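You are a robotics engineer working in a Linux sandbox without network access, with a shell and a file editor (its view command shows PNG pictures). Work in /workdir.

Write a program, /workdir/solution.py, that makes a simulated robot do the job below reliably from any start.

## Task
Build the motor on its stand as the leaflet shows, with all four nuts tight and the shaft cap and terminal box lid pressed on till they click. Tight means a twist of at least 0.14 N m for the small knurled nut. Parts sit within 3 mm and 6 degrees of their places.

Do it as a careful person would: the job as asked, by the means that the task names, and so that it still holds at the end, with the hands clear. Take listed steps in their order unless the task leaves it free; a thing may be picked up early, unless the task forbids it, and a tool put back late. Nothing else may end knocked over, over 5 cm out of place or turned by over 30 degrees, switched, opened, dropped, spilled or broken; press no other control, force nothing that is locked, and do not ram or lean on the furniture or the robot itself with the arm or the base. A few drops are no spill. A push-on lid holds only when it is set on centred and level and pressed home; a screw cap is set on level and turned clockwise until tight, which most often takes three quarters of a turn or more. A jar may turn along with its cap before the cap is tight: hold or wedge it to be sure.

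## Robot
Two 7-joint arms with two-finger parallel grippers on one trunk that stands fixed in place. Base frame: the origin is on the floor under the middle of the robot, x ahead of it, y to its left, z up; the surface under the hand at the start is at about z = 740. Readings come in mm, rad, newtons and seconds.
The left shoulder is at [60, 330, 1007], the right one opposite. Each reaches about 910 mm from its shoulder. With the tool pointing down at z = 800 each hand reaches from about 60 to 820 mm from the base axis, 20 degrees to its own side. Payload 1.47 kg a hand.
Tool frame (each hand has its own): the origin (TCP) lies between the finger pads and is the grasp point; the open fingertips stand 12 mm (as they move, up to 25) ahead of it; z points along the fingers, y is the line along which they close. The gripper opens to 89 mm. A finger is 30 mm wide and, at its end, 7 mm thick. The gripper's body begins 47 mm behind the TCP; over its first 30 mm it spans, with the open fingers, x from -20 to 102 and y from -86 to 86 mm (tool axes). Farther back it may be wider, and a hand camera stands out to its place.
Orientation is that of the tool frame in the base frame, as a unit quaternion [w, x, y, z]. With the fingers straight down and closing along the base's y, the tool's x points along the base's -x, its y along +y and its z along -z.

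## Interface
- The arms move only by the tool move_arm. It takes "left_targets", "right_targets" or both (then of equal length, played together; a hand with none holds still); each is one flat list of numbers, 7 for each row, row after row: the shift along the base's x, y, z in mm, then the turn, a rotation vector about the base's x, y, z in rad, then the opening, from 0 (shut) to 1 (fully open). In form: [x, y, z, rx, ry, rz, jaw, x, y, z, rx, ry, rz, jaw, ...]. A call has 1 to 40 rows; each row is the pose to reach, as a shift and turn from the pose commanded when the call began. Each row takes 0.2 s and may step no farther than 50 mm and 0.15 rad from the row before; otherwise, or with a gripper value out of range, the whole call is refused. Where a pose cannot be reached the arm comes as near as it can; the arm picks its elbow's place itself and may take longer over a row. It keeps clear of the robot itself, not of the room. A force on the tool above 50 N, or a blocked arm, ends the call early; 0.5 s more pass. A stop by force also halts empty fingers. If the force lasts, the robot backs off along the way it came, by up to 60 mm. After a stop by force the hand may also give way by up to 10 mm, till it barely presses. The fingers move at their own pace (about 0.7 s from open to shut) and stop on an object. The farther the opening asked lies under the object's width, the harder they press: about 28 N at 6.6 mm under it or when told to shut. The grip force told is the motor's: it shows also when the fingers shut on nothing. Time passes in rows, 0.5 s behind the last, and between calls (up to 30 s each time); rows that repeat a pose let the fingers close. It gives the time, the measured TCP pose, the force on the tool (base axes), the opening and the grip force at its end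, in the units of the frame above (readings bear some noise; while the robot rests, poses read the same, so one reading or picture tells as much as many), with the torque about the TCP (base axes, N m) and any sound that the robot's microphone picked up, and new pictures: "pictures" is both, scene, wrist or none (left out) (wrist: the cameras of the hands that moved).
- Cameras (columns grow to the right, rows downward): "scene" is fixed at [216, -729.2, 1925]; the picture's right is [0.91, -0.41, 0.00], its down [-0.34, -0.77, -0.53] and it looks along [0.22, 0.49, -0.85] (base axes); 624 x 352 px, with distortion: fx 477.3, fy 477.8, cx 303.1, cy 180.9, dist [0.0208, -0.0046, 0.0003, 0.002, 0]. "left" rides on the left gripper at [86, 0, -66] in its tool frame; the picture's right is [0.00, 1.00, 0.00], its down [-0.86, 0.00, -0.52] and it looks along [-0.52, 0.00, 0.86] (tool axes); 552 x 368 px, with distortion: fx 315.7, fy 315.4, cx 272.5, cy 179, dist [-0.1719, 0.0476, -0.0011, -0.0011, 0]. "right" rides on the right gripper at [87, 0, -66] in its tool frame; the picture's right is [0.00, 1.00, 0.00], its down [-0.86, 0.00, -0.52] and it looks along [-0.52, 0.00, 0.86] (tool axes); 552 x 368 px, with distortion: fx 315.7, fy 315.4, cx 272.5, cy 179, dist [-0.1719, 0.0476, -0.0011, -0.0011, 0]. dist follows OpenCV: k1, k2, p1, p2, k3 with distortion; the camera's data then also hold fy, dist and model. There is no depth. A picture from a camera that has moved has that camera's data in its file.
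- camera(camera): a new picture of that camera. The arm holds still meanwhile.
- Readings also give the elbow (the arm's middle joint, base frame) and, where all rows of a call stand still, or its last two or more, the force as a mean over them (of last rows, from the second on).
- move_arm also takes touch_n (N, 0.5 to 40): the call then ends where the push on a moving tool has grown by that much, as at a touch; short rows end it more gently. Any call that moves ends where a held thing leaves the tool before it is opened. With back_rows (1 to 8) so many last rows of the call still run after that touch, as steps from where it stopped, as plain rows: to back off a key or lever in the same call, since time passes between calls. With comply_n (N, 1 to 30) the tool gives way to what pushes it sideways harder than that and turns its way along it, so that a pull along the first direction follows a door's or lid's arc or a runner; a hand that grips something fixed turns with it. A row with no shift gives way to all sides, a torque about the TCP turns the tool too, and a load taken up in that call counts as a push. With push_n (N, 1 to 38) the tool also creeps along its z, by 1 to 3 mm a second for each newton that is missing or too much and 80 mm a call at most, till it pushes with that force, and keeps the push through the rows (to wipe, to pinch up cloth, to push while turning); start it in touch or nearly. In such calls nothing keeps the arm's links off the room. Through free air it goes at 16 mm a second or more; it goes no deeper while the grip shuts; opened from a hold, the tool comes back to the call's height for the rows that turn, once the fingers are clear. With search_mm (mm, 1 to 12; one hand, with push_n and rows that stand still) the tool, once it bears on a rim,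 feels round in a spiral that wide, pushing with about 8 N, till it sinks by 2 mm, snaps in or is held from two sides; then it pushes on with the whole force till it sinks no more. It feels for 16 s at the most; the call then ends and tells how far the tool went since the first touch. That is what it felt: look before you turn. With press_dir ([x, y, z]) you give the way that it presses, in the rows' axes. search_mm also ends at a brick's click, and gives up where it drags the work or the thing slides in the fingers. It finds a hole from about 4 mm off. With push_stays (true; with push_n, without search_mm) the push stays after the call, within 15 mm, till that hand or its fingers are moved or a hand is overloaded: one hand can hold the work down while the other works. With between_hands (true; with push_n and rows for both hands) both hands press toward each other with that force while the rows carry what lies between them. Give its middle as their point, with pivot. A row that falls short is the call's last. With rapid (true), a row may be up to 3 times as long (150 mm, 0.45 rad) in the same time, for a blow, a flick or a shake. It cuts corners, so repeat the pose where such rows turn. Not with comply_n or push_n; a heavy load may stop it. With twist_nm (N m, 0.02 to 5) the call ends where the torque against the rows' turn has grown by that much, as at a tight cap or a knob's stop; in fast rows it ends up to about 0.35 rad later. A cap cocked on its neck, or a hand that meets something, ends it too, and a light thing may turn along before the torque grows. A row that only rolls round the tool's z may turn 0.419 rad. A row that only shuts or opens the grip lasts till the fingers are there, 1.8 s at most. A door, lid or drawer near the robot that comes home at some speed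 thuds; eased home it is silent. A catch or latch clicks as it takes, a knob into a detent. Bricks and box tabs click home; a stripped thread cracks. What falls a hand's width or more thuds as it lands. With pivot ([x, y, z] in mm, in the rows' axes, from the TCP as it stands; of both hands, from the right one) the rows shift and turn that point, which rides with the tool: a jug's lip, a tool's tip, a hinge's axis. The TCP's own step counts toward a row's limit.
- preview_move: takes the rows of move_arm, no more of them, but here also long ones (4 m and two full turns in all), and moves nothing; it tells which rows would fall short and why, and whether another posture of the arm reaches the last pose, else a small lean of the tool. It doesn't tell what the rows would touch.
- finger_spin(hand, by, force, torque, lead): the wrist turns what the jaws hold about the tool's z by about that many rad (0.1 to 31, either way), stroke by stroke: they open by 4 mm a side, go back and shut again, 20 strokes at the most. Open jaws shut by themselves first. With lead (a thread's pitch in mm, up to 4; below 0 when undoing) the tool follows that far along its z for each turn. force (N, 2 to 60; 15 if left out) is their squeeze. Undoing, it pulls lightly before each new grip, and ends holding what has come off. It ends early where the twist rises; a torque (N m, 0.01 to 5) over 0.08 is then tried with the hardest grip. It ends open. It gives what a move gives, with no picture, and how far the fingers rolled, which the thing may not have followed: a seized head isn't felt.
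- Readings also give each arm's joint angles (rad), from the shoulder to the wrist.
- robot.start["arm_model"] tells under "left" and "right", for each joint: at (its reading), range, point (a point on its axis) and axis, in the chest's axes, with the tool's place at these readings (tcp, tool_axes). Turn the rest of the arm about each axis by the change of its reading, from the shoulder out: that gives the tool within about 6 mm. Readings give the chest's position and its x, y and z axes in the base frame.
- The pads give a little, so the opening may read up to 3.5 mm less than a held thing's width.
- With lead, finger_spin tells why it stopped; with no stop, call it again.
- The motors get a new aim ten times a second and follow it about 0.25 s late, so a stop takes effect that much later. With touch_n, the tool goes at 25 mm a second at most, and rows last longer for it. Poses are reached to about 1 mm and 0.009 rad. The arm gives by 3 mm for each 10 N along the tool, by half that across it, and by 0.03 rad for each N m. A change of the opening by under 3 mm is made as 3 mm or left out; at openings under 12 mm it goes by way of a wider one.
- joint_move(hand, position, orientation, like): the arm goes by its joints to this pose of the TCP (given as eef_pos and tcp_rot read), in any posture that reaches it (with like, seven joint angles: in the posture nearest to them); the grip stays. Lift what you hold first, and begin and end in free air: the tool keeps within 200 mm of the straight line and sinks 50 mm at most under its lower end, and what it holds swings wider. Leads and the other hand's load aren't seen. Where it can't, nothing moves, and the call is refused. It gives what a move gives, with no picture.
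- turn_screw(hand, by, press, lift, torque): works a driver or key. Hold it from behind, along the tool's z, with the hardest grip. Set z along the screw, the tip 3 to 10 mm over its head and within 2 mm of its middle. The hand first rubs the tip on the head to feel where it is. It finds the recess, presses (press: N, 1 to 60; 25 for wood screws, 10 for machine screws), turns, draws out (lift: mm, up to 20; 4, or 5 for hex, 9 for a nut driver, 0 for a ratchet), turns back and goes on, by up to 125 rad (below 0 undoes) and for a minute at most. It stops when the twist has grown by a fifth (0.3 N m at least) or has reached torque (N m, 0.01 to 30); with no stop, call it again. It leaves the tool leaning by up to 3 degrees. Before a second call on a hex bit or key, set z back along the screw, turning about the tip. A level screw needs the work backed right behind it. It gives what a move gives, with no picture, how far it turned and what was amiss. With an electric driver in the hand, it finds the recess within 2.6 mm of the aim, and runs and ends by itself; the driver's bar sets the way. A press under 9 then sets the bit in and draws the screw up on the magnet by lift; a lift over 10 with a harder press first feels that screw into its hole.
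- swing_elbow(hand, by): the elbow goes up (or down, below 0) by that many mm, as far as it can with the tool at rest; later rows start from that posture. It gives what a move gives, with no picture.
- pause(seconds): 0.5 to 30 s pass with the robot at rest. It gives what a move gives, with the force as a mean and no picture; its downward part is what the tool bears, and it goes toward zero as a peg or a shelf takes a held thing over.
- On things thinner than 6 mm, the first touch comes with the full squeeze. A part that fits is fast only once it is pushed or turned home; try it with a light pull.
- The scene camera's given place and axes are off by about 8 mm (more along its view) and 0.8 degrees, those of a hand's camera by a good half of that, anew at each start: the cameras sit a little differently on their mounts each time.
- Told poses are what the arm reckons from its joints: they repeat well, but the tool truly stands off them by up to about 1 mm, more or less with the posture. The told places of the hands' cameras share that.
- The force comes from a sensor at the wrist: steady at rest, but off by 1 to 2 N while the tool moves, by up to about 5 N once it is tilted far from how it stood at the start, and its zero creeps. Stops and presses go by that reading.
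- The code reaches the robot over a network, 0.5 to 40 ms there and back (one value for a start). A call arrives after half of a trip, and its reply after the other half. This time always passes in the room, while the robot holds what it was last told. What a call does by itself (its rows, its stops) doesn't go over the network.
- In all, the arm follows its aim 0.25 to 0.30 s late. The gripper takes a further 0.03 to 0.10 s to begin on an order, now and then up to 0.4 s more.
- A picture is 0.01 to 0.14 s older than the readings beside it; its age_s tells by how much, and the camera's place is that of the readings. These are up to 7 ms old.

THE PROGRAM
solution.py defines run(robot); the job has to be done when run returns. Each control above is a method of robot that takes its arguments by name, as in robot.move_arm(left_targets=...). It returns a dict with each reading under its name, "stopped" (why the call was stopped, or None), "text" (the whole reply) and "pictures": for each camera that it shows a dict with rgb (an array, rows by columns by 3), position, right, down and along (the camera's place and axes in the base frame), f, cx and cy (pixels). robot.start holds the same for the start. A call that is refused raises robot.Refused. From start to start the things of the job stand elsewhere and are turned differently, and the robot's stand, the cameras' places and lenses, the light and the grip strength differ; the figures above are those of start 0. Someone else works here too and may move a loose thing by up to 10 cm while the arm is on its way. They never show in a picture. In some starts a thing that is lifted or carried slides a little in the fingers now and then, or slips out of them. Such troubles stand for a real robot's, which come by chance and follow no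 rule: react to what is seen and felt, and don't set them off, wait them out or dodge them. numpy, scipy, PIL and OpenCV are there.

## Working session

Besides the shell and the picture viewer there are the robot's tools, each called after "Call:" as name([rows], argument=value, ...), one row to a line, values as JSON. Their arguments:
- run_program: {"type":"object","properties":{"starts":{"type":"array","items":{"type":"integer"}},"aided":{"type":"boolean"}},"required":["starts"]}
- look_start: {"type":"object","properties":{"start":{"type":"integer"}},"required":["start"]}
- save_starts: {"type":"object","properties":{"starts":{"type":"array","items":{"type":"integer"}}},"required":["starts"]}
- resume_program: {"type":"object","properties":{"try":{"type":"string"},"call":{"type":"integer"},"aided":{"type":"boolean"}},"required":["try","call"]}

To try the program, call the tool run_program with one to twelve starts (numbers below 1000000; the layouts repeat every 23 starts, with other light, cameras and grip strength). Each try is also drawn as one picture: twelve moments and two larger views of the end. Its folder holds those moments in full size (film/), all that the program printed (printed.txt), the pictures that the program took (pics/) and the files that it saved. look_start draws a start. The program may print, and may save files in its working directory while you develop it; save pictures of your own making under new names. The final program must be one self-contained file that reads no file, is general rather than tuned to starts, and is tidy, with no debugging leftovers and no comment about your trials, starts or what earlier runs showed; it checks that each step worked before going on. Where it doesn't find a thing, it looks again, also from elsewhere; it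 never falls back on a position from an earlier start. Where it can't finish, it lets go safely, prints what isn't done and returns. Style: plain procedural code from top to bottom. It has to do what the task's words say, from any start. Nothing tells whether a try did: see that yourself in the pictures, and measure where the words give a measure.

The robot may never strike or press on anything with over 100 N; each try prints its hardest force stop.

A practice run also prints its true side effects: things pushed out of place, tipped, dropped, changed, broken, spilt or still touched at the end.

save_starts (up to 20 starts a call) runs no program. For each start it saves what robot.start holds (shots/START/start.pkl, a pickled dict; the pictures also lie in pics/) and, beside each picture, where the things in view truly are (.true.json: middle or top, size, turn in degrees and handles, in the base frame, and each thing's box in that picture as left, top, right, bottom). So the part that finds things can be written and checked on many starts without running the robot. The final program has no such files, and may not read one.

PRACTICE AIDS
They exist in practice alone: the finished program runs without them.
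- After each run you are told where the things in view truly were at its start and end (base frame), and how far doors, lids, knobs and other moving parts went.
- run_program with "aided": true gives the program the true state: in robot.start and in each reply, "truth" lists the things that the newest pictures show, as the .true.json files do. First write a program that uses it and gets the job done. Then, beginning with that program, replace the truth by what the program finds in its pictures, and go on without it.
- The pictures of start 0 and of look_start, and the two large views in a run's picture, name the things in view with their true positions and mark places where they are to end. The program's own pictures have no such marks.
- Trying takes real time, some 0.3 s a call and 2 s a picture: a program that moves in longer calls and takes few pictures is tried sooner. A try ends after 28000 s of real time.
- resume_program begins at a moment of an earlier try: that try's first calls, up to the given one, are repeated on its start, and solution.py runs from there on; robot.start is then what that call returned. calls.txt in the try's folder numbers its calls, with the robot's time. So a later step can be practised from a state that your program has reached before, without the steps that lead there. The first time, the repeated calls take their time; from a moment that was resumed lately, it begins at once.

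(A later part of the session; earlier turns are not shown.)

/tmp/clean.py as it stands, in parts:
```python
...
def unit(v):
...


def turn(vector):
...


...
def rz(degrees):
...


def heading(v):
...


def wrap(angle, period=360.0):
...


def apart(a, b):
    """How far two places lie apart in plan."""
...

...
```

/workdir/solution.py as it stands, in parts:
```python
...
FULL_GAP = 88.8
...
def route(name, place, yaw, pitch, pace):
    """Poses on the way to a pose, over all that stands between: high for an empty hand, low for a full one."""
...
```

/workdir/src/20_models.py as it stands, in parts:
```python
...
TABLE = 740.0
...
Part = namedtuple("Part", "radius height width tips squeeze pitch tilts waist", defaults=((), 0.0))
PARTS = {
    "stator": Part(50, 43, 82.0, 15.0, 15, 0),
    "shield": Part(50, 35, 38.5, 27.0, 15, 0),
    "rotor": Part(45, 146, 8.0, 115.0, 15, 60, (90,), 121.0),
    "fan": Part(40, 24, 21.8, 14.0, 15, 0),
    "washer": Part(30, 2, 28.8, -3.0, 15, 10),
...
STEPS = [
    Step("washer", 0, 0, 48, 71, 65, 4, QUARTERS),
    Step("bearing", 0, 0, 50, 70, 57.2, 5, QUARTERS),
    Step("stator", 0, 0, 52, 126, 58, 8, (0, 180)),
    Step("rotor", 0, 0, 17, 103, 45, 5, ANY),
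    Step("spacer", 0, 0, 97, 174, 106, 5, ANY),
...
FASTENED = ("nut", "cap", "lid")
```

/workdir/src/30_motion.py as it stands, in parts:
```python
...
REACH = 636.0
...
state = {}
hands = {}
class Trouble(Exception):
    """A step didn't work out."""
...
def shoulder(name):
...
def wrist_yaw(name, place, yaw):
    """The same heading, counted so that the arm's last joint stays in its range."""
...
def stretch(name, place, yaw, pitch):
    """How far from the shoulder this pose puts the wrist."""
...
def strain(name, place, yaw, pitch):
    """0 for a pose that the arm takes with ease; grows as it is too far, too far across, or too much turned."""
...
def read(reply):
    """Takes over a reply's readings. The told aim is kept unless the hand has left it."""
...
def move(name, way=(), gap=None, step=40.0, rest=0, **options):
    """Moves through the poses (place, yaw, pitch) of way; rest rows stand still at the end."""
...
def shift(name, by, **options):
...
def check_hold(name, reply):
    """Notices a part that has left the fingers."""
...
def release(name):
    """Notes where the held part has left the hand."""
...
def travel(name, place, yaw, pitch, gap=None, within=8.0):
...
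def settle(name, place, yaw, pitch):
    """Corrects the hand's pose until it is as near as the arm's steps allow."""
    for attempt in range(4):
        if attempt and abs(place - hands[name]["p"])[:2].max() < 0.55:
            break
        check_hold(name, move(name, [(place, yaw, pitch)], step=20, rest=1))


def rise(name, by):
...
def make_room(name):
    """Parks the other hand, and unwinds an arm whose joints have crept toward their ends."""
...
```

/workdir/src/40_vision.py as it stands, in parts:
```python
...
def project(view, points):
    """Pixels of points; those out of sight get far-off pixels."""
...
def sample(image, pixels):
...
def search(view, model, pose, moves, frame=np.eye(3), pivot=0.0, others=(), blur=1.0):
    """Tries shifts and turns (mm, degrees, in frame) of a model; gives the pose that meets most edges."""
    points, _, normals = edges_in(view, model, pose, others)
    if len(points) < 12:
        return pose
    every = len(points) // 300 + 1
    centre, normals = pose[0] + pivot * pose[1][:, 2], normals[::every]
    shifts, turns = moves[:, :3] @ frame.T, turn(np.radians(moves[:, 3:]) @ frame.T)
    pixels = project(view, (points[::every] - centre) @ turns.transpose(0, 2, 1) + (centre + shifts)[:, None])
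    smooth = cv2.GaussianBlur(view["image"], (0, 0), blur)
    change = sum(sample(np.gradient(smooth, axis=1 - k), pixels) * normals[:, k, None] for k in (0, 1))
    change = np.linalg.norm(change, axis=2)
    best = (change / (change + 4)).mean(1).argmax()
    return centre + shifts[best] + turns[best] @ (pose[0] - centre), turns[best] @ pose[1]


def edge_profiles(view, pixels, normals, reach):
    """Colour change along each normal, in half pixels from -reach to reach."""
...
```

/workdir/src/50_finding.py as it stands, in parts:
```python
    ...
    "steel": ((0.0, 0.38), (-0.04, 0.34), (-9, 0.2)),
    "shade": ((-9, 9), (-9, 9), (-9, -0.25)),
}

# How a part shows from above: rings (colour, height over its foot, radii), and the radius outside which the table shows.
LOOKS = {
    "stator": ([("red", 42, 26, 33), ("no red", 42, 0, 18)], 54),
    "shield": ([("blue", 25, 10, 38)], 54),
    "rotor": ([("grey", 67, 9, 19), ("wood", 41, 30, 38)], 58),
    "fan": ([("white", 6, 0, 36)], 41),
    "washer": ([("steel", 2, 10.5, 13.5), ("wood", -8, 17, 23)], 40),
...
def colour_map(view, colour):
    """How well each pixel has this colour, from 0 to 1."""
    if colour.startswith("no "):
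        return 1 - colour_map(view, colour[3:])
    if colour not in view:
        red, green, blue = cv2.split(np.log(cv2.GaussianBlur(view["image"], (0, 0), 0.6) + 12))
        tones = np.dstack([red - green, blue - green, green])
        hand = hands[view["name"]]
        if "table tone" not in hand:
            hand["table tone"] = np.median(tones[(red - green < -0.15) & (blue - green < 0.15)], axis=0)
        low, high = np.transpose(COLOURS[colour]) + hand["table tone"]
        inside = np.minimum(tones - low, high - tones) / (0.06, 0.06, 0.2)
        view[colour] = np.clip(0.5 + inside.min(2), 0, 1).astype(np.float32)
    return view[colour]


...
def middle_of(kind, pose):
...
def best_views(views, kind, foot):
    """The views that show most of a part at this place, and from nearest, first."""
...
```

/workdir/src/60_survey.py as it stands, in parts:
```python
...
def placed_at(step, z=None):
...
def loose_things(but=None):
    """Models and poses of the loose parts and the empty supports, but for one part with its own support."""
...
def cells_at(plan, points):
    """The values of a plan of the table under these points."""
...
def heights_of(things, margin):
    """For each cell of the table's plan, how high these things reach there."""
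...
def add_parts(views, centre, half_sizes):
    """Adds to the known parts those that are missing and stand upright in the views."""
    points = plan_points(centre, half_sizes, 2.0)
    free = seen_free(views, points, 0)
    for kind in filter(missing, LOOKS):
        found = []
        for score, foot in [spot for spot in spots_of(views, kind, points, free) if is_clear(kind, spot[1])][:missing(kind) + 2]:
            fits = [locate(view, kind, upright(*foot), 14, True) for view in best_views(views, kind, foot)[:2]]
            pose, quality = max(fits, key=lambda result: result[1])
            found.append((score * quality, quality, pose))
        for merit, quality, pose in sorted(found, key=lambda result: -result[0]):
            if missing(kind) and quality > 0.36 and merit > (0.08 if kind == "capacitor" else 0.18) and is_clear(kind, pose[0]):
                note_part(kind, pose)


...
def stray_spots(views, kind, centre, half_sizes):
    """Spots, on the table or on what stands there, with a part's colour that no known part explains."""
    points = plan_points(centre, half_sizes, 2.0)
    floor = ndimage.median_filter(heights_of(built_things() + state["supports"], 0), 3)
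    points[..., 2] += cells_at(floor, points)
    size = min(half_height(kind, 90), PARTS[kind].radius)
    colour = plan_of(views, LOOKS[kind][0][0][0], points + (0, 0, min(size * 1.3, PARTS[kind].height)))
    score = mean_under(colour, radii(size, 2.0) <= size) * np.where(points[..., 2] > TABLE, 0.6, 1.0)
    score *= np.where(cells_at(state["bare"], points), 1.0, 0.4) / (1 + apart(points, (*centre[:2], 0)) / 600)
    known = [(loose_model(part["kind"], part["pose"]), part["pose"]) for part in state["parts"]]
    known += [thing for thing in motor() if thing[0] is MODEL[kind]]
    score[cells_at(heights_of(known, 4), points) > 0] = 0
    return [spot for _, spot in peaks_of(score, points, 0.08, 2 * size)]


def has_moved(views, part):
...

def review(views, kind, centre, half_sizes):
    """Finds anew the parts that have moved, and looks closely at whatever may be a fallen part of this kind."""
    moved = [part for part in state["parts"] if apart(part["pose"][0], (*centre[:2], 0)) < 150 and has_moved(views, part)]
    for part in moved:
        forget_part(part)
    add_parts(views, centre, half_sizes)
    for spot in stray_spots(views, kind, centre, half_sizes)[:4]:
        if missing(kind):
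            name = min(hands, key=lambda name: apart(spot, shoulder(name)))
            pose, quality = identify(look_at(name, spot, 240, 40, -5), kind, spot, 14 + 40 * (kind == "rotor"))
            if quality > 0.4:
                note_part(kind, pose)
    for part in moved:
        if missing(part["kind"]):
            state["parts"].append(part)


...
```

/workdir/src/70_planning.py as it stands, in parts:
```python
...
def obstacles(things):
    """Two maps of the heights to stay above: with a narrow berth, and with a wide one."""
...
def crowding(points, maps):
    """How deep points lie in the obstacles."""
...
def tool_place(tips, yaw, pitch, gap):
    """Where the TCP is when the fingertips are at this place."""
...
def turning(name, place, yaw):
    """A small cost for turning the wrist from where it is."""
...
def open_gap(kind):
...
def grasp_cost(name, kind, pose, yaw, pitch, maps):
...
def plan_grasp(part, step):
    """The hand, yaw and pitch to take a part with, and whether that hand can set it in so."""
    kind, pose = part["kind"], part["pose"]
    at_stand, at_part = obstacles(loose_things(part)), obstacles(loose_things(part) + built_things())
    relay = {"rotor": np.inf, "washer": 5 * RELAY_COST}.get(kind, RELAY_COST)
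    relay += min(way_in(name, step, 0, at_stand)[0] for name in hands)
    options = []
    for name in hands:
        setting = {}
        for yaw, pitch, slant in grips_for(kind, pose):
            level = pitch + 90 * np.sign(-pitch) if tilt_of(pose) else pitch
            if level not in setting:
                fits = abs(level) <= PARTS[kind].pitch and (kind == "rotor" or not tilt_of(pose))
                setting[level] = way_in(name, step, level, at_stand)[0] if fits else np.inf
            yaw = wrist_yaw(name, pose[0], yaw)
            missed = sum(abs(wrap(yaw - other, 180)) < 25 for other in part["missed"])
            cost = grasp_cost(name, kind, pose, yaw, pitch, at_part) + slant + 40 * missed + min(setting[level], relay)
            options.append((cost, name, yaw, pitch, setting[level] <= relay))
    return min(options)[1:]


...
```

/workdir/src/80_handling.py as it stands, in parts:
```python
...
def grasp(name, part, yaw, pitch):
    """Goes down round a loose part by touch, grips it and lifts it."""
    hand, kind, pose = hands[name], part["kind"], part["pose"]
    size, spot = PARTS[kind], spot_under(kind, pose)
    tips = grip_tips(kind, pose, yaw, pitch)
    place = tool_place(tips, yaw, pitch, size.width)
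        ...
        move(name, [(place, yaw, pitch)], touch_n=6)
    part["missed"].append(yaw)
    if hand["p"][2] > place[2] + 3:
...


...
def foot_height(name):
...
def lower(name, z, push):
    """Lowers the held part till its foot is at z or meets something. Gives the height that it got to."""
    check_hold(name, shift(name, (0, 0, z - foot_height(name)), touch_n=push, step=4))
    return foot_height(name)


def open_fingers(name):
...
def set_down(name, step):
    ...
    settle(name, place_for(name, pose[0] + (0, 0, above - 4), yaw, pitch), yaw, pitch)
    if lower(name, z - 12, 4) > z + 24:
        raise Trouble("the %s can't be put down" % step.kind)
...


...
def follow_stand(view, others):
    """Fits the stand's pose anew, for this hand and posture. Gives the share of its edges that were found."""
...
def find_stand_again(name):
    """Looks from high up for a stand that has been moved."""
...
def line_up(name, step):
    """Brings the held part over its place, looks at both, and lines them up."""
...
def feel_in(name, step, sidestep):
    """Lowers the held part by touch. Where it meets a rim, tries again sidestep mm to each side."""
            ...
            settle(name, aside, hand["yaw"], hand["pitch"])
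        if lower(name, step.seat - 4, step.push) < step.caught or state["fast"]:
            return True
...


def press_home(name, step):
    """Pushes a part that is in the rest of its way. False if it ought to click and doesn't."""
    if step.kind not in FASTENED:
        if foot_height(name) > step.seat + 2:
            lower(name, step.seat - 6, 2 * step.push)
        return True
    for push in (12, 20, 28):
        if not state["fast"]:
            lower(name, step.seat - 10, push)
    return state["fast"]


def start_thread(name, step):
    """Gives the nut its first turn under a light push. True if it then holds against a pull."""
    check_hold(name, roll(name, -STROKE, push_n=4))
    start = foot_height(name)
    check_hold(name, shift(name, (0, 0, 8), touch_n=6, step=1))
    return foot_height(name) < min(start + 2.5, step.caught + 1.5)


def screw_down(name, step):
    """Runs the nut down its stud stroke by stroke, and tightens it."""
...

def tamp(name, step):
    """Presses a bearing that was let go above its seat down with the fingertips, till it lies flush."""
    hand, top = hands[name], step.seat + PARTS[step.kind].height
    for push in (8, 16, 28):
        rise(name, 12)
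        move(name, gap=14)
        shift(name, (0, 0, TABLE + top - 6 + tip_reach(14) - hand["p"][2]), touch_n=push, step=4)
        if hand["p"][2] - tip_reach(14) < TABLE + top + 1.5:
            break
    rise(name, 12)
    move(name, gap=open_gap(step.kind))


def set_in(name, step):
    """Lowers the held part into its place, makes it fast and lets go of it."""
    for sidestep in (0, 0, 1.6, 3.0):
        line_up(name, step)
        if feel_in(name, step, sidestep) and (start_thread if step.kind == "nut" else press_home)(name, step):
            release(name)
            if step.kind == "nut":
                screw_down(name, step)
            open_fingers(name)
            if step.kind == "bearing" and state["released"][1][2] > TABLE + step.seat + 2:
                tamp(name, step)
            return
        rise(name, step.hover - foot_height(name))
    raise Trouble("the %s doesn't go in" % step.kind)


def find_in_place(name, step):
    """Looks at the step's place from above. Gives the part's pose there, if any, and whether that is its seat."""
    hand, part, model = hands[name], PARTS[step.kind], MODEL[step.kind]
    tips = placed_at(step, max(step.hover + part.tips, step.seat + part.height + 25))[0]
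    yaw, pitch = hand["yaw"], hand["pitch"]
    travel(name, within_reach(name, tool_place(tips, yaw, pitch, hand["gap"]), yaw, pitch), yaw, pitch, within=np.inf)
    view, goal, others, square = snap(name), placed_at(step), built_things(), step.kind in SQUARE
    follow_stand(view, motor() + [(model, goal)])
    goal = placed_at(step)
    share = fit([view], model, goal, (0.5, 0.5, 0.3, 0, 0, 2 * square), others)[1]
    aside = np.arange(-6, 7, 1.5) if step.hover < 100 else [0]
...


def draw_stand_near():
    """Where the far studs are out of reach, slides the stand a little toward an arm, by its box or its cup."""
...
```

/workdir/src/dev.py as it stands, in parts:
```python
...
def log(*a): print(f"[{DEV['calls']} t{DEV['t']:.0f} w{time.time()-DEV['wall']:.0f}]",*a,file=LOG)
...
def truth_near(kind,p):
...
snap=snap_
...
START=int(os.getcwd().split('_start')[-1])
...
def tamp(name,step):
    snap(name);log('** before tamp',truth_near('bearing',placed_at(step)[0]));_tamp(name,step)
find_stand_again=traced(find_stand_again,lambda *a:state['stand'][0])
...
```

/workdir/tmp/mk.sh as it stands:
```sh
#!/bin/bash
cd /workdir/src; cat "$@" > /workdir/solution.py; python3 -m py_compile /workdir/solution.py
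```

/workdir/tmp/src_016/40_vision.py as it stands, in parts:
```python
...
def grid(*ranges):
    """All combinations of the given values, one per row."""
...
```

```bash
cd /workdir; cat tmp/t9.py tmp/det.py tmp/ds.py tmp/rep.py
```

```text
from rep import *
run,last=sys.argv[1],int(sys.argv[2]);kind=sys.argv[3];P=np.array([float(sys.argv[4]),float(sys.argv[5]),740])
V=[]
for f in sorted(glob.glob(f'/workdir/runs/{run}/dbg/*.pkl')):
    if int(f[-8:-4])<=last: v,d=restore(f);V.append(v)
pts=plan_points(P,(60,60),2.0);free=seen_free(V,pts,0)
print([(round(s,2),p) for s,p in spots_of(V,kind,pts,free)])
ims=[]
for v in best_views(V,kind,P)[:6]:
    pose,q=locate(v,kind,upright(*P),14,True);print(round(q,2),pose[0],seen_at(v,v['image'],P[None])[1],end='; ')
    u=project(v,P[None]+(0,0,10))[0].astype(int);im=v['rgb'][:,:,::-1].copy();cv2.circle(im,tuple(map(int,u)),20,(0,255,255),1);ims.append(cv2.resize(im,None,fx=.7,fy=.7))
cv2.imwrite('o.jpg',np.vstack([np.hstack(ims[:3]),np.hstack(ims[3:])]))
from ds import *
np.set_printoptions(suppress=True,precision=2,linewidth=170)
g=lib(sorted(glob.glob('/workdir/src/[0-5]*.py')));globals().update({k:v for k,v in g.items() if not k.startswith('__')})
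M=pickle.load(open('/workdir/tmp/mounts.pkl','rb'))
for r in RUNS[int(sys.argv[1])::2]:
    V,T=load(g,r);S=M[r]['S'];t0=time.time();txt=''
    for n in SIDE: hands[n]['mount']=M[r][n]
    P=plan_points(S[0]-(30,0,0),(350,560),2.0);taken=[];free=seen_free(V,P,0)
    for k in LOOKS:
        L=[(s,p) for s,p in spots_of(V,k,P,free) if not (abs((p-S[0])@S[1])[:2]<(110,75)).all() and all(np.linalg.norm((p-q)[:2])>rr+PARTS[k].radius-3 for q,rr in taken)]
        tr=[t for t in T if t['kind']==k];n={'nut':4,'bearing':2}.get(k,1);taken+=[(p,PARTS[k].radius) for s,p in L[:n]];txt+=f" {k[:4]}"
        for i,(s,p) in enumerate(L[:n+1]):
            pose,q=max((locate(v,k,upright(*p),14,True) for v in best_views(V,k,p)[:2]),key=lambda a:a[1])
            e=min([np.linalg.norm((pose[0]-t['centre'])[:2]) for t in tr] or [-1])
            txt+=(' ' if i<n else '|')+f"{s*100:.0f}/{q*100:.0f}"+('' if 0<=e<3.5 or i==n else '?' if e<0 else f'({e:.0f})')
            if i==0 and k in('stator','shield','washer'):
                t=[t for t in T if t['kind']==k.replace('washer','washer rest')]
                if t:
                    d=wrap(heading(pose[1][:,0])-t[0]['yaw'],180 if k=='washer' else 90)
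                    if abs(d)>2: txt+=f"<{d:.0f}>"
    print(r[-2:],round(time.time()-t0),txt,flush=True)
import pickle,glob,json,sys,numpy as np,cv2,time
sys.path.insert(0,'/workdir/tmp')
def lib(files):
    g={};exec(''.join(open(f).read() for f in files),g);return g
NAMES={'motor flange stand':'stand','preload washer':'washer','ball bearing':'bearing','fan motor stator':'stator','cage rotor':'rotor','brass spacer':'spacer','rear end shield':'shield','shaft seal':'seal','cooling fan':'fan','run capacitor':'capacitor','small knurled nut':'nut','terminal box lid':'lid','shaft cap':'cap','washer rest':'washer rest','rotor holder':'rotor holder','short stepped mandrel':'mandrel','leaflet':'leaflet'}
def load(g,run):
    L=pickle.load(open(run+'/log.pkl','rb'));H=g['hands'];V=[];T={}
    for n in('left','right'): H[n]=dict(offset=np.zeros(3),told=np.zeros(3),gap=88.8,mount=(np.zeros(3),np.eye(3)))
    for e in L:
        for t in e['truth'] or []: T[(t['name'],tuple(t['centre']))]=t
        if e['name']=='scene': continue
        H[e['name']]['gap']=e['gap'];v=g['make_view'](e['pic'],e['name']);v['tag']=e['tag'];V.append(v)
    return V,[dict(t,kind=NAMES.get(t['name'],t['name'])) for t in T.values()]
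RUNS=sorted(glob.glob('/workdir/runs/014_start*'))
from ds import *
np.set_printoptions(suppress=True,precision=2,linewidth=200)
g=lib(sorted(glob.glob('/workdir/src/[0-9]*.py')));globals().update({k:v for k,v in g.items() if not k.startswith('__')})
def restore(f):
    d=pickle.load(open(f,'rb'));v=d['view'];v['rgb']=cv2.imdecode(d['png'],1);v['image']=cv2.GaussianBlur(v['rgb'].astype(np.float32),(0,0),0.6)
    hands[v['name']]=d['hand'];state.update(d['state']);return v,d
```

```bash
cd /workdir; python3 tmp/lg.py 021 72 395 445 | cut -c1-170 | grep -v look_at
```

```text
395 identify nut q 0.12 col 0.00 mv [0.4 -10.7 -10.4] z 10.3 lean 90.0 yaw -136.6 at [714.8 174.7] TRUE-est [26.8 -21.5] z 108 tilt 0 yaw -108.0
397 identify nut q 0.53 col 0.73 mv [-11.4 -12.5 -9.3] z 119.3 lean 90.0 yaw 155.1 at [749.3 118.2] TRUE-est [1.3 -0.6] z 108 tilt 90 yaw -116.0
397 ** look_near
397 ** follow_up
397 ** plan_grasp nut [749.3 118.2 859.3] -> left 155 -60 False
398 L travel<approach 20 p [719.9 125.8 955.1] tip 194.3 yaw 132/-49 gap 60.0 0N F [-1.3 0.7 1.2]
399 L travel<approach 6 p [727.6 130.5 927.2] tip 166.4 yaw 155/-60 gap 60.0 0N F [-1.5 1.2 0.2]
400 identify nut q 0.58 col 1.00 mv [-0.1 -0.3 -0.2] z 119.3 lean 90.0 yaw 153.8 at [749.2 118.5] TRUE-est [1.2 -1.1] z 108 tilt 90 yaw -116.0
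400 ** approach
401 L grasp<bring 1 p [727.6 130.3 927.1] tip 162.5 yaw 155/-60 gap 30.8 0N F [-1.4 1.2 0.4]
402 L settle<grasp 3 p [725.1 131.8 910.8] tip 146.2 yaw 154/-60 gap 30.4 0N F [1.4 1.9 3.8]
403 L settle<grasp 2 p [725.3 132. 910.2] tip 145.6 yaw 154/-60 gap 30.4 0N F [1. 2.4 7.2]
404 L settle<grasp 2 p [725.1 132. 910.2] tip 145.6 yaw 154/-60 gap 30.4 0N F [3.6 2.6 9.5]
405 L settle<grasp 2 p [725. 132.1 910.1] tip 145.5 yaw 154/-60 gap 30.4 0N F [4.7 2.6 12.6]
406 L grasp<bring 1 p [726.1 133.9 907.9] tip 143.3 yaw 155/-61 gap 30.8 0N F [-0.2 2.6 0.4] @1 TOUCH
407 L rise<grasp 4 p [726. 133.1 948.7] tip 184.1 yaw 155/-61 gap 30.8 0N F [-1.6 1.2 0.1]
408 L travel<park 15 p [400.9 420.3 1060.5] tip 295.9 yaw 186/0 gap 30.8 0N F [0.3 -0.2 -0.2]
409 L unwind<make_room joint_move p [399.7 419.9 1060.1] tip 295.5 yaw 50/-0 gap 30.8 0N F [0.4 -0.5 0.1]
413 add_parts MISSING []
413 ** stray_spots nut [[np.float64(698.0), np.float64(183.0), np.float64(740.0)], [np.float64(810.0), np.float64(181.0), np.float64(740.0)], [np.float64(822.0), np.float
413 ** look_near
413 !! grasp TROUBLE the fingers met something beside the nut
413 ** free_hands
413 ** plan_grasp nut [749.2 118.5 859.3] -> left 154 -60 False
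414 L travel<approach 10 p [726.9 129.6 927.8] tip 166.9 yaw 154/-60 gap 59.5 0N F [-1. 1.4 0.2]
415 identify nut q 0.61 col 1.00 mv [-0. -0.3 -0.1] z 119.3 lean 90.0 yaw 153.1 at [749.2 118.8] TRUE-est [1.1 -1.5] z 108 tilt 90 yaw -116.0
415 ** approach
416 L grasp<bring 1 p [727. 129.4 927.3] tip 162.7 yaw 154/-60 gap 30.8 0N F [-1. 1.3 0.5]
417 L settle<grasp 3 p [724.5 134. 909.] tip 144.4 yaw 153/-60 gap 30.4 0N F [0. 2.1 3.5]
418 L settle<grasp 2 p [724.6 133.2 908.6] tip 143.9 yaw 153/-60 gap 30.0 0N F [0.5 3.7 6.3]
419 L settle<grasp 2 p [724.5 133.1 908.6] tip 143.9 yaw 153/-60 gap 30.0 0N F [1.8 4.6 7.6]
420 L settle<grasp 2 p [724.4 132.9 908.6] tip 143.9 yaw 153/-60 gap 30.0 0N F [1.5 5.8 9.]
421 L grasp<bring 1 p [724.9 133.2 908.6] tip 144.0 yaw 153/-60 gap 30.4 0N F [-0.7 2.1 0.9] @1 TOUCH
422 L rise<grasp 4 p [724.4 132.8 948.6] tip 184.0 yaw 154/-61 gap 30.8 0N F [-1.5 1.3 0.1]
427 add_parts MISSING []
427 ** stray_spots nut [[np.float64(696.0), np.float64(184.0), np.float64(740.0)], [np.float64(810.0), np.float64(182.0), np.float64(740.0)], [np.float64(822.0), np.float
427 ** look_near
427 !! grasp TROUBLE the fingers met something beside the nut
427 ** free_hands
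427 ** plan_grasp nut [749.2 118.8 859.3] -> left 153 -60 False
428 L travel<approach 10 p [726. 130. 926.6] tip 165.8 yaw 153/-60 gap 60.0 0N F [-1.2 1.4 -0.1]
429 identify nut q 0.66 col 1.00 mv [-0.1 -0. -0.2] z 119.3 lean 90.0 yaw 152.9 at [749.1 118.9] TRUE-est [1.3 -1.6] z 108 tilt 90 yaw -116.0
429 ** approach
430 L grasp<bring 1 p [726.3 130.2 926.6] tip 162.0 yaw 153/-60 gap 30.8 0N F [-1.2 1.1 0.]
431 L settle<grasp 2 p [724.5 131.3 913.6] tip 149.0 yaw 153/-60 gap 30.8 0N F [-1.3 1.1 7.5]
432 L settle<grasp 2 p [724.5 131.5 913.3] tip 148.7 yaw 153/-61 gap 31.2 0N F [-0.8 1.6 14.2]
433 L settle<grasp 2 p [724.7 132. 912.9] tip 148.3 yaw 153/-60 gap 31.2 1N F [-1.1 0.9 20.5]
434 L settle<grasp 2 p [724.7 131.7 912.8] tip 148.2 yaw 153/-60 gap 31.2 0N F [-1. 1. 26.8]
435 L grasp<bring 1 p [726.2 130.9 912.2] tip 147.6 yaw 153/-61 gap 30.8 0N F [-1.7 1.6 0.2] @1 TOUCH
436 L rise<grasp 4 p [726.1 131. 952.7] tip 188.1 yaw 153/-61 gap 30.8 0N F [-1.5 1.4 0.1]
441 add_parts MISSING []
441 ** stray_spots nut [[np.float64(698.0), np.float64(184.0), np.float64(740.0)], [np.float64(822.0), np.float64(140.0), np.float64(740.0)], [np.float64(812.0), np.float
441 ** look_near
441 !! grasp TROUBLE the fingers met something beside the nut
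441 ** free_hands
441 ** plan_grasp nut [749.1 118.9 859.3] -> left 153 -60 False
442 L travel<approach 10 p [727.1 130.7 927.6] tip 166.8 yaw 153/-60 gap 60.0 0N F [-1.9 1.3 0.2]
443 identify nut q 0.62 col 1.00 mv [0.2 0.1 0.3] z 119.3 lean 90.0 yaw 153.0 at [749.3 118.6] TRUE-est [1. -1.3] z 108 tilt 90 yaw -116.0
443 ** approach
444 L grasp<bring 1 p [727.1 130.6 927.2] tip 162.6 yaw 153/-60 gap 30.8 0N F [-1.8 1.2 0.6]
445 L settle<grasp 3 p [724.8 130.9 912.8] tip 148.2 yaw 153/-60 gap 30.8 0N F [-1.1 1.8 7.1]
```

```bash
cd /workdir; ls runs/021_start72/dbg | grep -E '^04(00|15)'; python3 tmp/lg.py 021 59 250 335 'TROUBLE|identify|plan_grasp|add_parts|stray|STEP|grasp<' | cut -c1-200
```

```text
0400.pkl
0400_identify_nut_66.jpg
0415.pkl
0415_identify_nut_67.jpg
250 identify nut q 0.93 col 1.00 mv [-0.8 -1.2 -0.] z 0.0 lean 0.0 yaw 0.0 at [459.6 -378.7] TRUE-est [-0.6 -1.3] z 0 tilt 0 yaw 107.0
251 R grasp<bring 1 p [459.7 -379.8 813.] tip 48.4 yaw -180/0 gap 30.4 0N F [0. -0.4 0.5]
254 R grasp<bring 1 p [459.2 -379.2 775.7] tip 11.1 yaw -180/0 gap 30.4 0N F [0.1 -0.4 0.6]
255 R grasp<bring 2 p [459.1 -379.2 775.6] tip 10.6 yaw -180/0 gap 20.0 28N F [0. -0.5 0.7]
257 !! set_in TROUBLE the nut slipped out of the fingers
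263 add_parts MISSING ['nut']
263 ** stray_spots nut [[np.float64(489.0), np.float64(-179.0), np.float64(740.0)], [np.float64(511.0), np.float64(-169.0), np.float64(740.0)], [np.float64(595.0), np.float64(-43.0), np.float64(788.0)
265 identify nut q 0.86 col 1.00 mv [-3.6 13.7 -0.7] z 0.0 lean 0.0 yaw 0.0 at [497. -167.6] TRUE-est [-1. -0.4] z 0 tilt 0 yaw -141.0
265 ** plan_grasp nut [497. -167.6 740.] -> right -45 0 True
267 identify nut q 0.84 col 1.00 mv [-0.3 -0.5 -0.] z 0.0 lean 0.0 yaw 0.0 at [496.9 -168.1] TRUE-est [-0.9 0.1] z 0 tilt 0 yaw -141.0
268 R grasp<bring 1 p [495.6 -167.5 813.1] tip 48.5 yaw -45/0 gap 30.4 0N F [0.1 -0.4 0.3]
271 R grasp<bring 1 p [496. -168.6 776.1] tip 11.5 yaw -45/0 gap 30.4 0N F [-0.1 -0.7 0.4]
272 R grasp<bring 2 p [496.1 -168.4 776.3] tip 11.3 yaw -45/0 gap 20.8 28N F [0. -0.5 0.6]
303 === STEP 10 nut
303 ** plan_grasp nut [497. -168.1 740.] -> right -240 0 True
305 identify nut q 0.01 col 0.00 mv [1.4 15.6 0.] z 0.0 lean 0.0 yaw 0.0 at [484.2 -177.2] TRUE-est [34.8 148.2] z 108 tilt 0 yaw -123.0
310 add_parts MISSING ['nut']
310 ** stray_spots nut [[np.float64(669.0), np.float64(22.0), np.float64(740.0)], [np.float64(475.0), np.float64(-0.0), np.float64(740.0)], [np.float64(595.0), np.float64(-42.0), np.float64(788.0)], [
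313 identify nut q 0.02 col 0.00 mv [-17. -6. -11.8] z 10.3 lean 90.0 yaw -101.9 at [687.8 20.1] TRUE-est [-102.7 -45.9] z 108 tilt 0 yaw -28.0
317 identify nut q 0.06 col 0.00 mv [-3.3 -19. -11.] z 10.3 lean 90.0 yaw 16.9 at [479.6 -19.2] TRUE-est [29.3 -12.9] z 108 tilt 0 yaw -123.0
319 identify nut q 0.39 col 0.58 mv [-15.2 11.8 -13.1] z 58.3 lean 90.0 yaw -108.6 at [614.2 -34.] TRUE-est [-27.8 7.9] z 108 tilt 0 yaw -28.0
321 identify nut q 0.87 col 1.00 mv [10.8 -9.9 0.9] z 109.0 lean 0.0 yaw 0.0 at [519.1 -28.7] TRUE-est [-0.1 -0.3] z 108 tilt 0 yaw -123.0
321 ** plan_grasp nut [519.1 -28.7 849.] -> right -135 0 True
323 identify nut q 0.84 col 1.00 mv [1.5 -0.4 0.] z 109.0 lean 0.0 yaw 0.0 at [519.9 -27.3] TRUE-est [-0.9 -1.7] z 108 tilt 0 yaw -123.0
324 R grasp<bring 1 p [519.3 -29.4 922.7] tip 158.1 yaw -135/0 gap 30.8 0N F [0.1 -0.1 0.4]
326 R grasp<bring 1 p [519. -27.5 885.6] tip 121.0 yaw -135/0 gap 30.8 0N F [0.1 0.1 0.4]
327 R grasp<bring 2 p [519.7 -28.2 885.2] tip 120.2 yaw -135/0 gap 20.8 28N F [2.2 -1.4 0.3]
328 !! grasp TROUBLE the nut slipped out of the fingers
334 add_parts MISSING ['nut']
334 ** stray_spots nut [[np.float64(491.0), np.float64(18.0), np.float64(740.0)], [np.float64(479.0), np.float64(-76.0), np.float64(740.0)], [np.float64(471.0), np.float64(160.0), np.float64(740.0)], 
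```

```bash
cd /workdir/src; python3 - <<'EOF'
import re
def sub(f,a,b,n=1):
    s=open(f).read();assert s.count(a)>=1,(f,a);open(f,'w').write(s.replace(a,b) if n==0 else s.replace(a,b,n))
# 1 chunked search
sub('40_vision.py','''    shifts, turns = moves[:, :3] @ frame.T, turn(np.radians(moves[:, 3:]) @ frame.T)
    pixels = project(view, (points[::every] - centre) @ turns.transpose(0, 2, 1) + (centre + shifts)[:, None])
    smooth = cv2.GaussianBlur(view["image"], (0, 0), blur)
    change = sum(sample(np.gradient(smooth, axis=1 - k), pixels) * normals[:, k, None] for k in (0, 1))
    change = np.linalg.norm(change, axis=2)
    best = (change / (change + 4)).mean(1).argmax()
''','''    shifts, turns = moves[:, :3] @ frame.T, turn(np.radians(moves[:, 3:]) @ frame.T)
    slopes = np.gradient(cv2.GaussianBlur(view["image"], (0, 0), blur), axis=(1, 0))
    scores = []
    for some in np.array_split(np.arange(len(moves)), len(moves) // 500 + 1):
        moved = (points[::every] - centre) @ turns[some].transpose(0, 2, 1) + (centre + shifts[some])[:, None]
        pixels = project(view, moved)
        change = np.linalg.norm(sum(sample(slopes[k], pixels) * normals[:, k, None] for k in (0, 1)), axis=2)
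        scores.append((change / (change + 4)).mean(1))
    best = np.concatenate(scores).argmax()
''')
# 3 fan
sub('20_models.py','Part(40, 24, 21.8, 14.0, 15, 0)','Part(40, 24, 21.8, 17.0, 15, 0)')
# 4 lower
sub('80_handling.py','''    """Lowers the held part till its foot is at z or meets something. Gives the height that it got to."""
    check_hold(name, shift(name, (0, 0, z - foot_height(name)), touch_n=push, step=4))
''','''    """Lowers the held part toward z till it meets something, allowing for the arm's give. Gives its foot's height."""
    check_hold(name, shift(name, (0, 0, z - 4 - 0.8 * push - foot_height(name)), touch_n=push, step=4))
''')
sub('80_handling.py','lower(name, z - 12, 4) > z + 24','lower(name, z - 5, 4) > z + 24')
sub('80_handling.py','lower(name, step.seat - 4, step.push) < step.caught','lower(name, step.seat, step.push) < step.caught')
sub('80_handling.py','''    """Pushes a part that is in the rest of its way. False if it ought to click and doesn't."""
    if step.kind not in FASTENED:
        if foot_height(name) > step.seat + 2:
            lower(name, step.seat - 6, 2 * step.push)
        return True
    for push in (12, 20, 28):
        if not state["fast"]:
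            lower(name, step.seat - 10, push)
    return state["fast"]
''','''    """Pushes a part that is in the rest of its way, as hard as the grip allows."""
    if step.kind in FASTENED:
        for push in (12, 20):
            if not state["fast"]:
                lower(name, step.seat, push)
    elif foot_height(name) > step.seat + 2:
        lower(name, step.seat, 2 * step.push)
''')
sub('80_handling.py','''    start = foot_height(name)
    check_hold(name, shift(name, (0, 0, 8), touch_n=6, step=1))
    return foot_height(name) < min(start + 2.5, step.caught + 1.5)
''','''    start = foot_height(name)
    reply = shift(name, (0, 0, 8), touch_n=6, step=1)
    check_hold(name, reply)
    return bool(reply["stopped"]) and foot_height(name) < min(start + 2.5, step.caught + 1.5)
''')
s=open('80_handling.py').read()
a=s.index('def tamp(');b=s.index('def find_in_place(')
s=s[:a]+'''def tamp(name, step):
    """Presses a part that was let go above its seat down with the fingertips, till it lies flush or clicks."""
    hand, fastened = hands[name], step.kind in FASTENED
    gap, yaw, pitch = 4 if fastened else 14, hand["yaw"], hand["pitch"]
    top = np.r_[state["released"][1][:2], TABLE + step.seat + PARTS[step.kind].height]
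    flush = tool_place(top, yaw, pitch, gap)
    for push in (8, 16, 30):
        move(name, [(flush + (0, 0, 14), yaw, pitch)], step=15)
        move(name, gap=gap)
        move(name, [(flush - (0, 0, 4 + 0.8 * push), yaw, pitch)], touch_n=push, step=4)
        if state["fast"] if fastened else hand["p"][2] < flush[2] + 1.5:
            break
    rise(name, 12)
    move(name, gap=open_gap(step.kind))


def set_in(name, step):
    """Lowers the held part into its place, makes it fast and lets go of it."""
    for sidestep in (0, 0, 1.6, 3.0):
        line_up(name, step)
        if feel_in(name, step, sidestep) and (step.kind != "nut" or start_thread(name, step)):
            break
        rise(name, step.hover - foot_height(name))
    else:
        raise Trouble("the %s doesn't go in" % step.kind)
    if step.kind == "nut":
        release(name)
        screw_down(name, step)
        open_fingers(name)
        return
    press_home(name, step)
    loose = not state["fast"] if step.kind in FASTENED else step.kind == "bearing" and foot_height(name) > step.seat + 2
    release(name)
    open_fingers(name)
    if loose:
        tamp(name, step)


'''+s[b:]
a=s.index('def draw_stand_near(')
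s=s[:a]+'''def out_of_reach():
    """By how much the farthest place that needs an upright hand lies beyond both arms' reach."""
    places = [placed_at(step, step.hover + PARTS[step.kind].tips + 28)[0] for step in STEPS if not PARTS[step.kind].pitch]
    return max(min(stretch(name, place, 0, 0) for name in hands) for place in places) - REACH


def slide_stand(name, way):
    """Takes the empty stand by its bearing seat, with one finger behind it, and slides it along way."""
    hand, stand = hands[name], state["stand"]
    across = heading(way) + wrap(heading(stand[1][:, 0]) - heading(way), 90)
    yaw = min((wrist_yaw(name, stand[0], across + side) for side in (90, -90)),
              key=lambda yaw: strain(name, stand[0], yaw, 0) + turning(name, stand[0], yaw))
    make_room(name)
    travel(name, tool_place(stand[0] + (0, 0, 100), yaw, 0, 40), yaw, 0, 46)
    if follow_stand(snap(name), ()) < 0.4:
        return
    settle(name, tool_place(state["stand"][0] + (0, 0, 72), yaw, 0, 40), yaw, 0)
    if not shift(name, (0, 0, -21), touch_n=8)["stopped"]:
        move(name, gap=25, rest=2)
        start = hand["p"]
        shift(name, way, touch_n=38, step=4)
        state["stand"] = state["stand"][0] + (hand["p"] - start) * (1, 1, 0), state["stand"][1]
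        move(name, gap=46, rest=2)
    rise(name, 50)


def draw_stand_near():
    """Where the far studs are out of reach, slides the stand toward an arm, by 4 cm at the most."""
    home, free = state["stand"][0], obstacles(loose_things())[0]
    name = min(hands, key=lambda name: apart(home, shoulder(name)))
    inward = unit((shoulder(name) - home) * (1, 1, 0))
    for _ in range(3):
        (place, axes), beyond = state["stand"], out_of_reach()
        if beyond < 3:
            break
        base = grid(np.linspace(-100, 100, 41), np.linspace(-65, 65, 27), [0]) @ axes.T + place
        ways = [home + length * rz(angle) @ inward - place for length, angle in grid(range(6, 41, 2), range(-30, 31, 10))]
        slide_stand(name, min(ways, key=lambda way: 10 * abs(beyond + 10 - way @ inward)
                              + crowding(base + way, [free, 0 * free])))
        find_stand_again(name)


'''
open('80_handling.py','w').write(s)
# 5 glare
sub('50_finding.py','''        view[colour] = np.clip(0.5 + inside.min(2), 0, 1).astype(np.float32)
''','''        glare = (view["image"][..., :2].min(2) > 235) & (colour in METALS)
        view[colour] = np.clip(0.5 + inside.min(2), 0.8 * glare, 1).astype(np.float32)
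''')
sub('50_finding.py','''    "shade": ((-9, 9), (-9, 9), (-9, -0.25)),
}
''','''    "shade": ((-9, 9), (-9, 9), (-9, -0.25)),
}
METALS = ("brass", "grey", "steel")
''')
sub('60_survey.py','best_views(views, kind, foot)[:2]]','best_views(views, kind, foot)[:3]]')
# 6 review
sub('60_survey.py','''    score[cells_at(heights_of(known, 4), points) > 0] = 0
''','''    score[cells_at(heights_of(known, 4), points) > 0] = 0
    if LOOKS[kind][0][0][0] == "brass":
        score[cells_at(heights_of(state["supports"], 20), points) > 0] = 0
''')
sub('60_survey.py','''def review(''','''def is_new(kind, pose):
    """Whether a find is neither a known part, loose or built in, nor a corner of a wooden support."""
    middle = middle_of(kind, pose)
    known = [middle_of(part["kind"], part["pose"]) for part in state["parts"]]
    known += [middle_of(step.kind, placed_at(step)) for step in STEPS[:state["done"]] if step.kind == kind]
    if LOOKS[kind][0][0][0] == "brass" and cells_at(heights_of(state["supports"], 4), middle) > 0:
        return False
    return all(np.linalg.norm(middle - other) > 12 for other in known)


def review(''')
sub('60_survey.py','''            if quality > 0.4:
''','''            if quality > 0.4 and is_new(kind, pose):
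''')
# missed grips
sub('70_planning.py','''            missed = sum(abs(wrap(yaw - other, 180)) < 25 for other in part["missed"])
            cost = grasp_cost(name, kind, pose, yaw, pitch, at_part) + slant + 40 * missed + min(setting[level], relay)
''','''            missed = sum(abs(wrap(yaw - a, 180)) < 25 and abs(pitch - b) < 25 for a, b in part["missed"])
            cost = grasp_cost(name, kind, pose, yaw, pitch, at_part) + slant + 50 * missed ** 2 + min(setting[level], relay)
''')
sub('80_handling.py','part["missed"].append(yaw)','part["missed"].append((yaw, pitch))')
sub('30_motion.py','''    """Corrects the hand's pose until it is as near as the arm's steps allow."""
    for attempt in range(4):
        if attempt and abs(place - hands[name]["p"])[:2].max() < 0.55:
            break
        check_hold(name, move(name, [(place, yaw, pitch)], step=20, rest=1))
''','''    """Corrects the hand's pose until it is as near as the arm's steps allow, or something is in the way."""
    hand = hands[name]
    force = hand["force"]
    for _ in range(4):
        check_hold(name, move(name, [(place, yaw, pitch)], step=20, rest=1))
        if abs(place - hand["p"])[:2].max() < 0.55 or np.linalg.norm(hand["force"] - force) > 5:
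            break
''')
EOF
../tmp/mk.sh [0-9]*.py dev.py; cd ../tmp; python3 t9.py 021_start59 60 nut 521 -456
```

```text
[(np.float32(0.51), array([ 523., -456.,  740.]))]
0.78 [ 522.51 -455.46  740.  ] [1.]; 0.83 [ 522.21 -455.95  740.  ] [1.]; 0.78 [ 523.42 -456.27  740.  ] [1.]; 0.9 [ 523.53 -456.21  740.  ] [1.]; 0.89 [ 523.25 -455.73  740.  ] [1.]; 0.0 [ 521. -456.  740.] [0.]; 
```

```bash
cd /workdir/src; python3 - <<'EOF'
def sub(f,a,b,n=1):
    s=open(f).read();assert s.count(a)>=1,(f,a);open(f,'w').write(s.replace(a,b,n))
sub('80_handling.py','''                              + crowding(base + way, [free, 0 * free])))
        find_stand_again(name)
''','''                              + crowding(base + way, [free, 0 * free])))
        if follow_stand(snap(name), ()) < 0.45:
            find_stand_again(name)
''')
sub('dev.py',"truth_near('bearing',placed_at(step)[0])","truth_near(step.kind,placed_at(step)[0])")
EOF
../tmp/mk.sh [0-9]*.py dev.py; cd ../tmp; (python3 det.py 0 > det0.txt & python3 det.py 1 > det1.txt; wait); cat det0.txt det1.txt | cut -c1-260
```

```text
23 22  stat 81/76|24/16 shie 97/86|10/21 roto 82/75 fan 95/87|39/31 wash 78/91 lid 100/55|37/31 bear 93/100 91/100|36/43 capa 18/89|6/33 nut 99/89 90/90 88/90 85/89|52/27 cap 99/90|60/51 seal 94/92|49/19 spac 83/89
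25 18  stat 76/64|33/13 shie 100/89|10/20 roto 89/59 fan 92/91|38/40 wash 52/57|5/10 lid 100/40|40/11 bear 93/58 75/58|21/30 capa 25/92|7/16 nut 100/99 99/90 91/79 85/93|49/27 cap 92/83|57/44 seal 96/81|63/13 spac 81/72
27 19  stat 71/67|27/16 shie 99/93|11/22 roto 85/62 fan 86/94|39/40 wash 55/87 lid 95/54|34/11 bear 94/96 85/71|34/39 capa 20/92|5/35 nut 99/100 98/94 90/87 89/96|28/29 cap 92/74|54/51 seal 94/88|54/18 spac 75/85|7/23
29 18  stat 74/71 shie 100/83 roto 75/77 fan 91/73|40/36 wash 72/90 lid 100/61|32/12 bear 96/85 93/85|9/11 capa 30/94|13/27 nut 100/94 100/90 100/100 77/88|44/29 cap 93/72 seal 94/64|36/26 spac 97/99|6/18
31 18  stat 74/69|5/10 shie 90/75|9/23 roto 60/75 fan 86/67|38/34 wash 66/87 lid 100/73?|27/35 bear 95/68 92/84|10/23 capa 21/85|7/35 nut 100/82 100/90 100/85 100/96|42/38 cap 72/87 seal 99/65|28/38 spac 98/79|5/19
33 18  stat 80/63|36/17 shie 98/79|9/14 roto 90/60 fan 94/67|72/42 wash 52/88 lid 100/49?|40/16 bear 86/85 84/53|22/36 capa 19/91|7/18 nut 99/82 99/90 98/87 85/97|35/30 cap 79/83|53/47 seal 95/53|55/12 spac 61/75
24 22  stat 65/61|20/19 shie 100/89|8/24 roto 87/75 fan 95/87|40/36 wash 70/89 lid 100/59|33/44 bear 93/99 79/85|28/48 capa 22/89 nut 99/100 98/93 86/92 85/90|44/28 cap 94/66|65/35 seal 98/93|33/28 spac 97/97|6/22
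26 18  stat 80/60|21/9 shie 100/87|8/13 roto 68/68 fan 97/77|38/34 wash 34/57 lid 85/56|30/49 bear 92/74 85/66|31/44 capa 18/92 nut 100/86 100/89 99/92 91/85|63/28 cap 93/82|60/17 seal 97/82|39/13 spac 91/96|11/29
28 18  stat 71/61 shie 99/89|7/22 roto 53/61 fan 81/86|67/27 wash 63/88 lid 99/65|33/28 bear 95/83 89/86|10/21 capa 23/85|6/42 nut 92/90 90/91 86/91 78/93|52/28 cap 73/86 seal 97/75|32/15 spac 91/94|8/30
30 19  stat 79/71|30/11 shie 100/84|10/18 roto 83/65 fan 87/79|43/40 wash 52/83 lid 100/52|33/10 bear 97/88 94/89|36/39 capa 21/87|6/35 nut 100/92 100/95 100/89 95/83|49/28 cap 87/81|65/47 seal 98/75|53/15 spac 92/77
32 18  stat 82/72|27/18 shie 88/78|10/14 roto 85/75 fan 96/83|38/39 wash 60/90 lid 96/50|41/21 bear 98/97 77/98|18/52 capa 22/89|6/16 nut 100/90 100/91 99/100 80/90|48/32 cap 95/90|59/52 seal 95/91|61/26 spac 94/99|9/28
34 19  stat 77/68|5/12 shie 99/84|8/22 roto 91/60 fan 85/84|62/30 wash 73/87 lid 86/75?|34/17 bear 98/94 93/94|9/13 capa 25/92|6/17 nut 100/91 96/94 90/91 90/92|60/35 cap 100/74 seal 91/89|33/9 spac 95/93|6/24
```

```bash
cd /workdir; cat > tmp/inject.py <<'EOF'
DROPS={200:[('rotor',0.35),('lid',0.5),('seal',0.8)],
       201:[('washer',0.4),('stator',0.4),('capacitor',0.5)],
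       202:[('shield',0.5),('fan',0.4),('seal',.4)],
       203:[('spacer',.5),('rotor',0.0),('cap',0.8)],
       204:[('washer',.8),('rotor',0.7),('capacitor',0.8),('fan',0.8)],
       205:[('stator',.75),('shield',0.8),('lid',0.8),('spacer',0.8)]}.get(START,[])
_travel=travel
def travel(name,place,yaw,pitch,gap=None,within=8.):
    h=hands[name]
    if h['held'] and any(k==h['kind'] for k,f in DROPS):
        k,f=next(d for d in DROPS if d[0]==h['kind']);DROPS.remove((k,f))
        R=route(name,place,yaw,pitch,25.)
        if R: move(name,R[:int(len(R)*f)+1],step=28)
        jaw=h['jaw'];log('INJECT TROUBLE drop',k)
        move(name,gap=min(h['gap']+10,88.8),rest=2)
        check_hold(name,move(name,gap=jaw*FULL_GAP,rest=2))
    return _travel(name,place,yaw,pitch,gap,within)
EOF
cd src; ../tmp/mk.sh [0-9]*.py dev.py; python3 ../tmp/undef.py ../solution.py | head -30
```

```text
unused local spot in identify 837
unused local but in loose_things 919
unused local part in forget_part 972
unused local name in look_around 995
unused local top in has_moved 1031
unused local heights in obstacles 1093
unused local level in set_down 1333
unused local __init__ in Wrap 1674
unused local __getattr__ in Wrap 1674
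unused local kind in truth_near 1694
unused local s in lambda 1729
unused local a in lambda 1730
unused local a in lambda 1731
unused local a in lambda 1732
unused local o in lambda 1733
unused local a in lambda 1733
unused local n in lambda 1734
unused local o in lambda 1735
unused local v in lambda 1735
unused local v in lambda 1736
unused local a in lambda 1736
unused local z in lambda 1737
unused local f in lambda 1737
unused local s in lambda 1738
unused local a in lambda 1739
unused local a in lambda 1745
unused globals {'START'}
long 642 121; long 922 121; long 955 121; long 977 122; long 986 129; long 991 128; long 996 122; long 1050 122; long 1205 124; long 1525 122; long 1559 122; long 1662 324; long 1673 219; long 1684 132; long 1685 333; long 1701 226; long 1714 126; long 1719 154; long 1720 135; long 1731 122; long 1733 164; long 1734 125; long 1739 147; long 1748 140; long 1756 136; 
```

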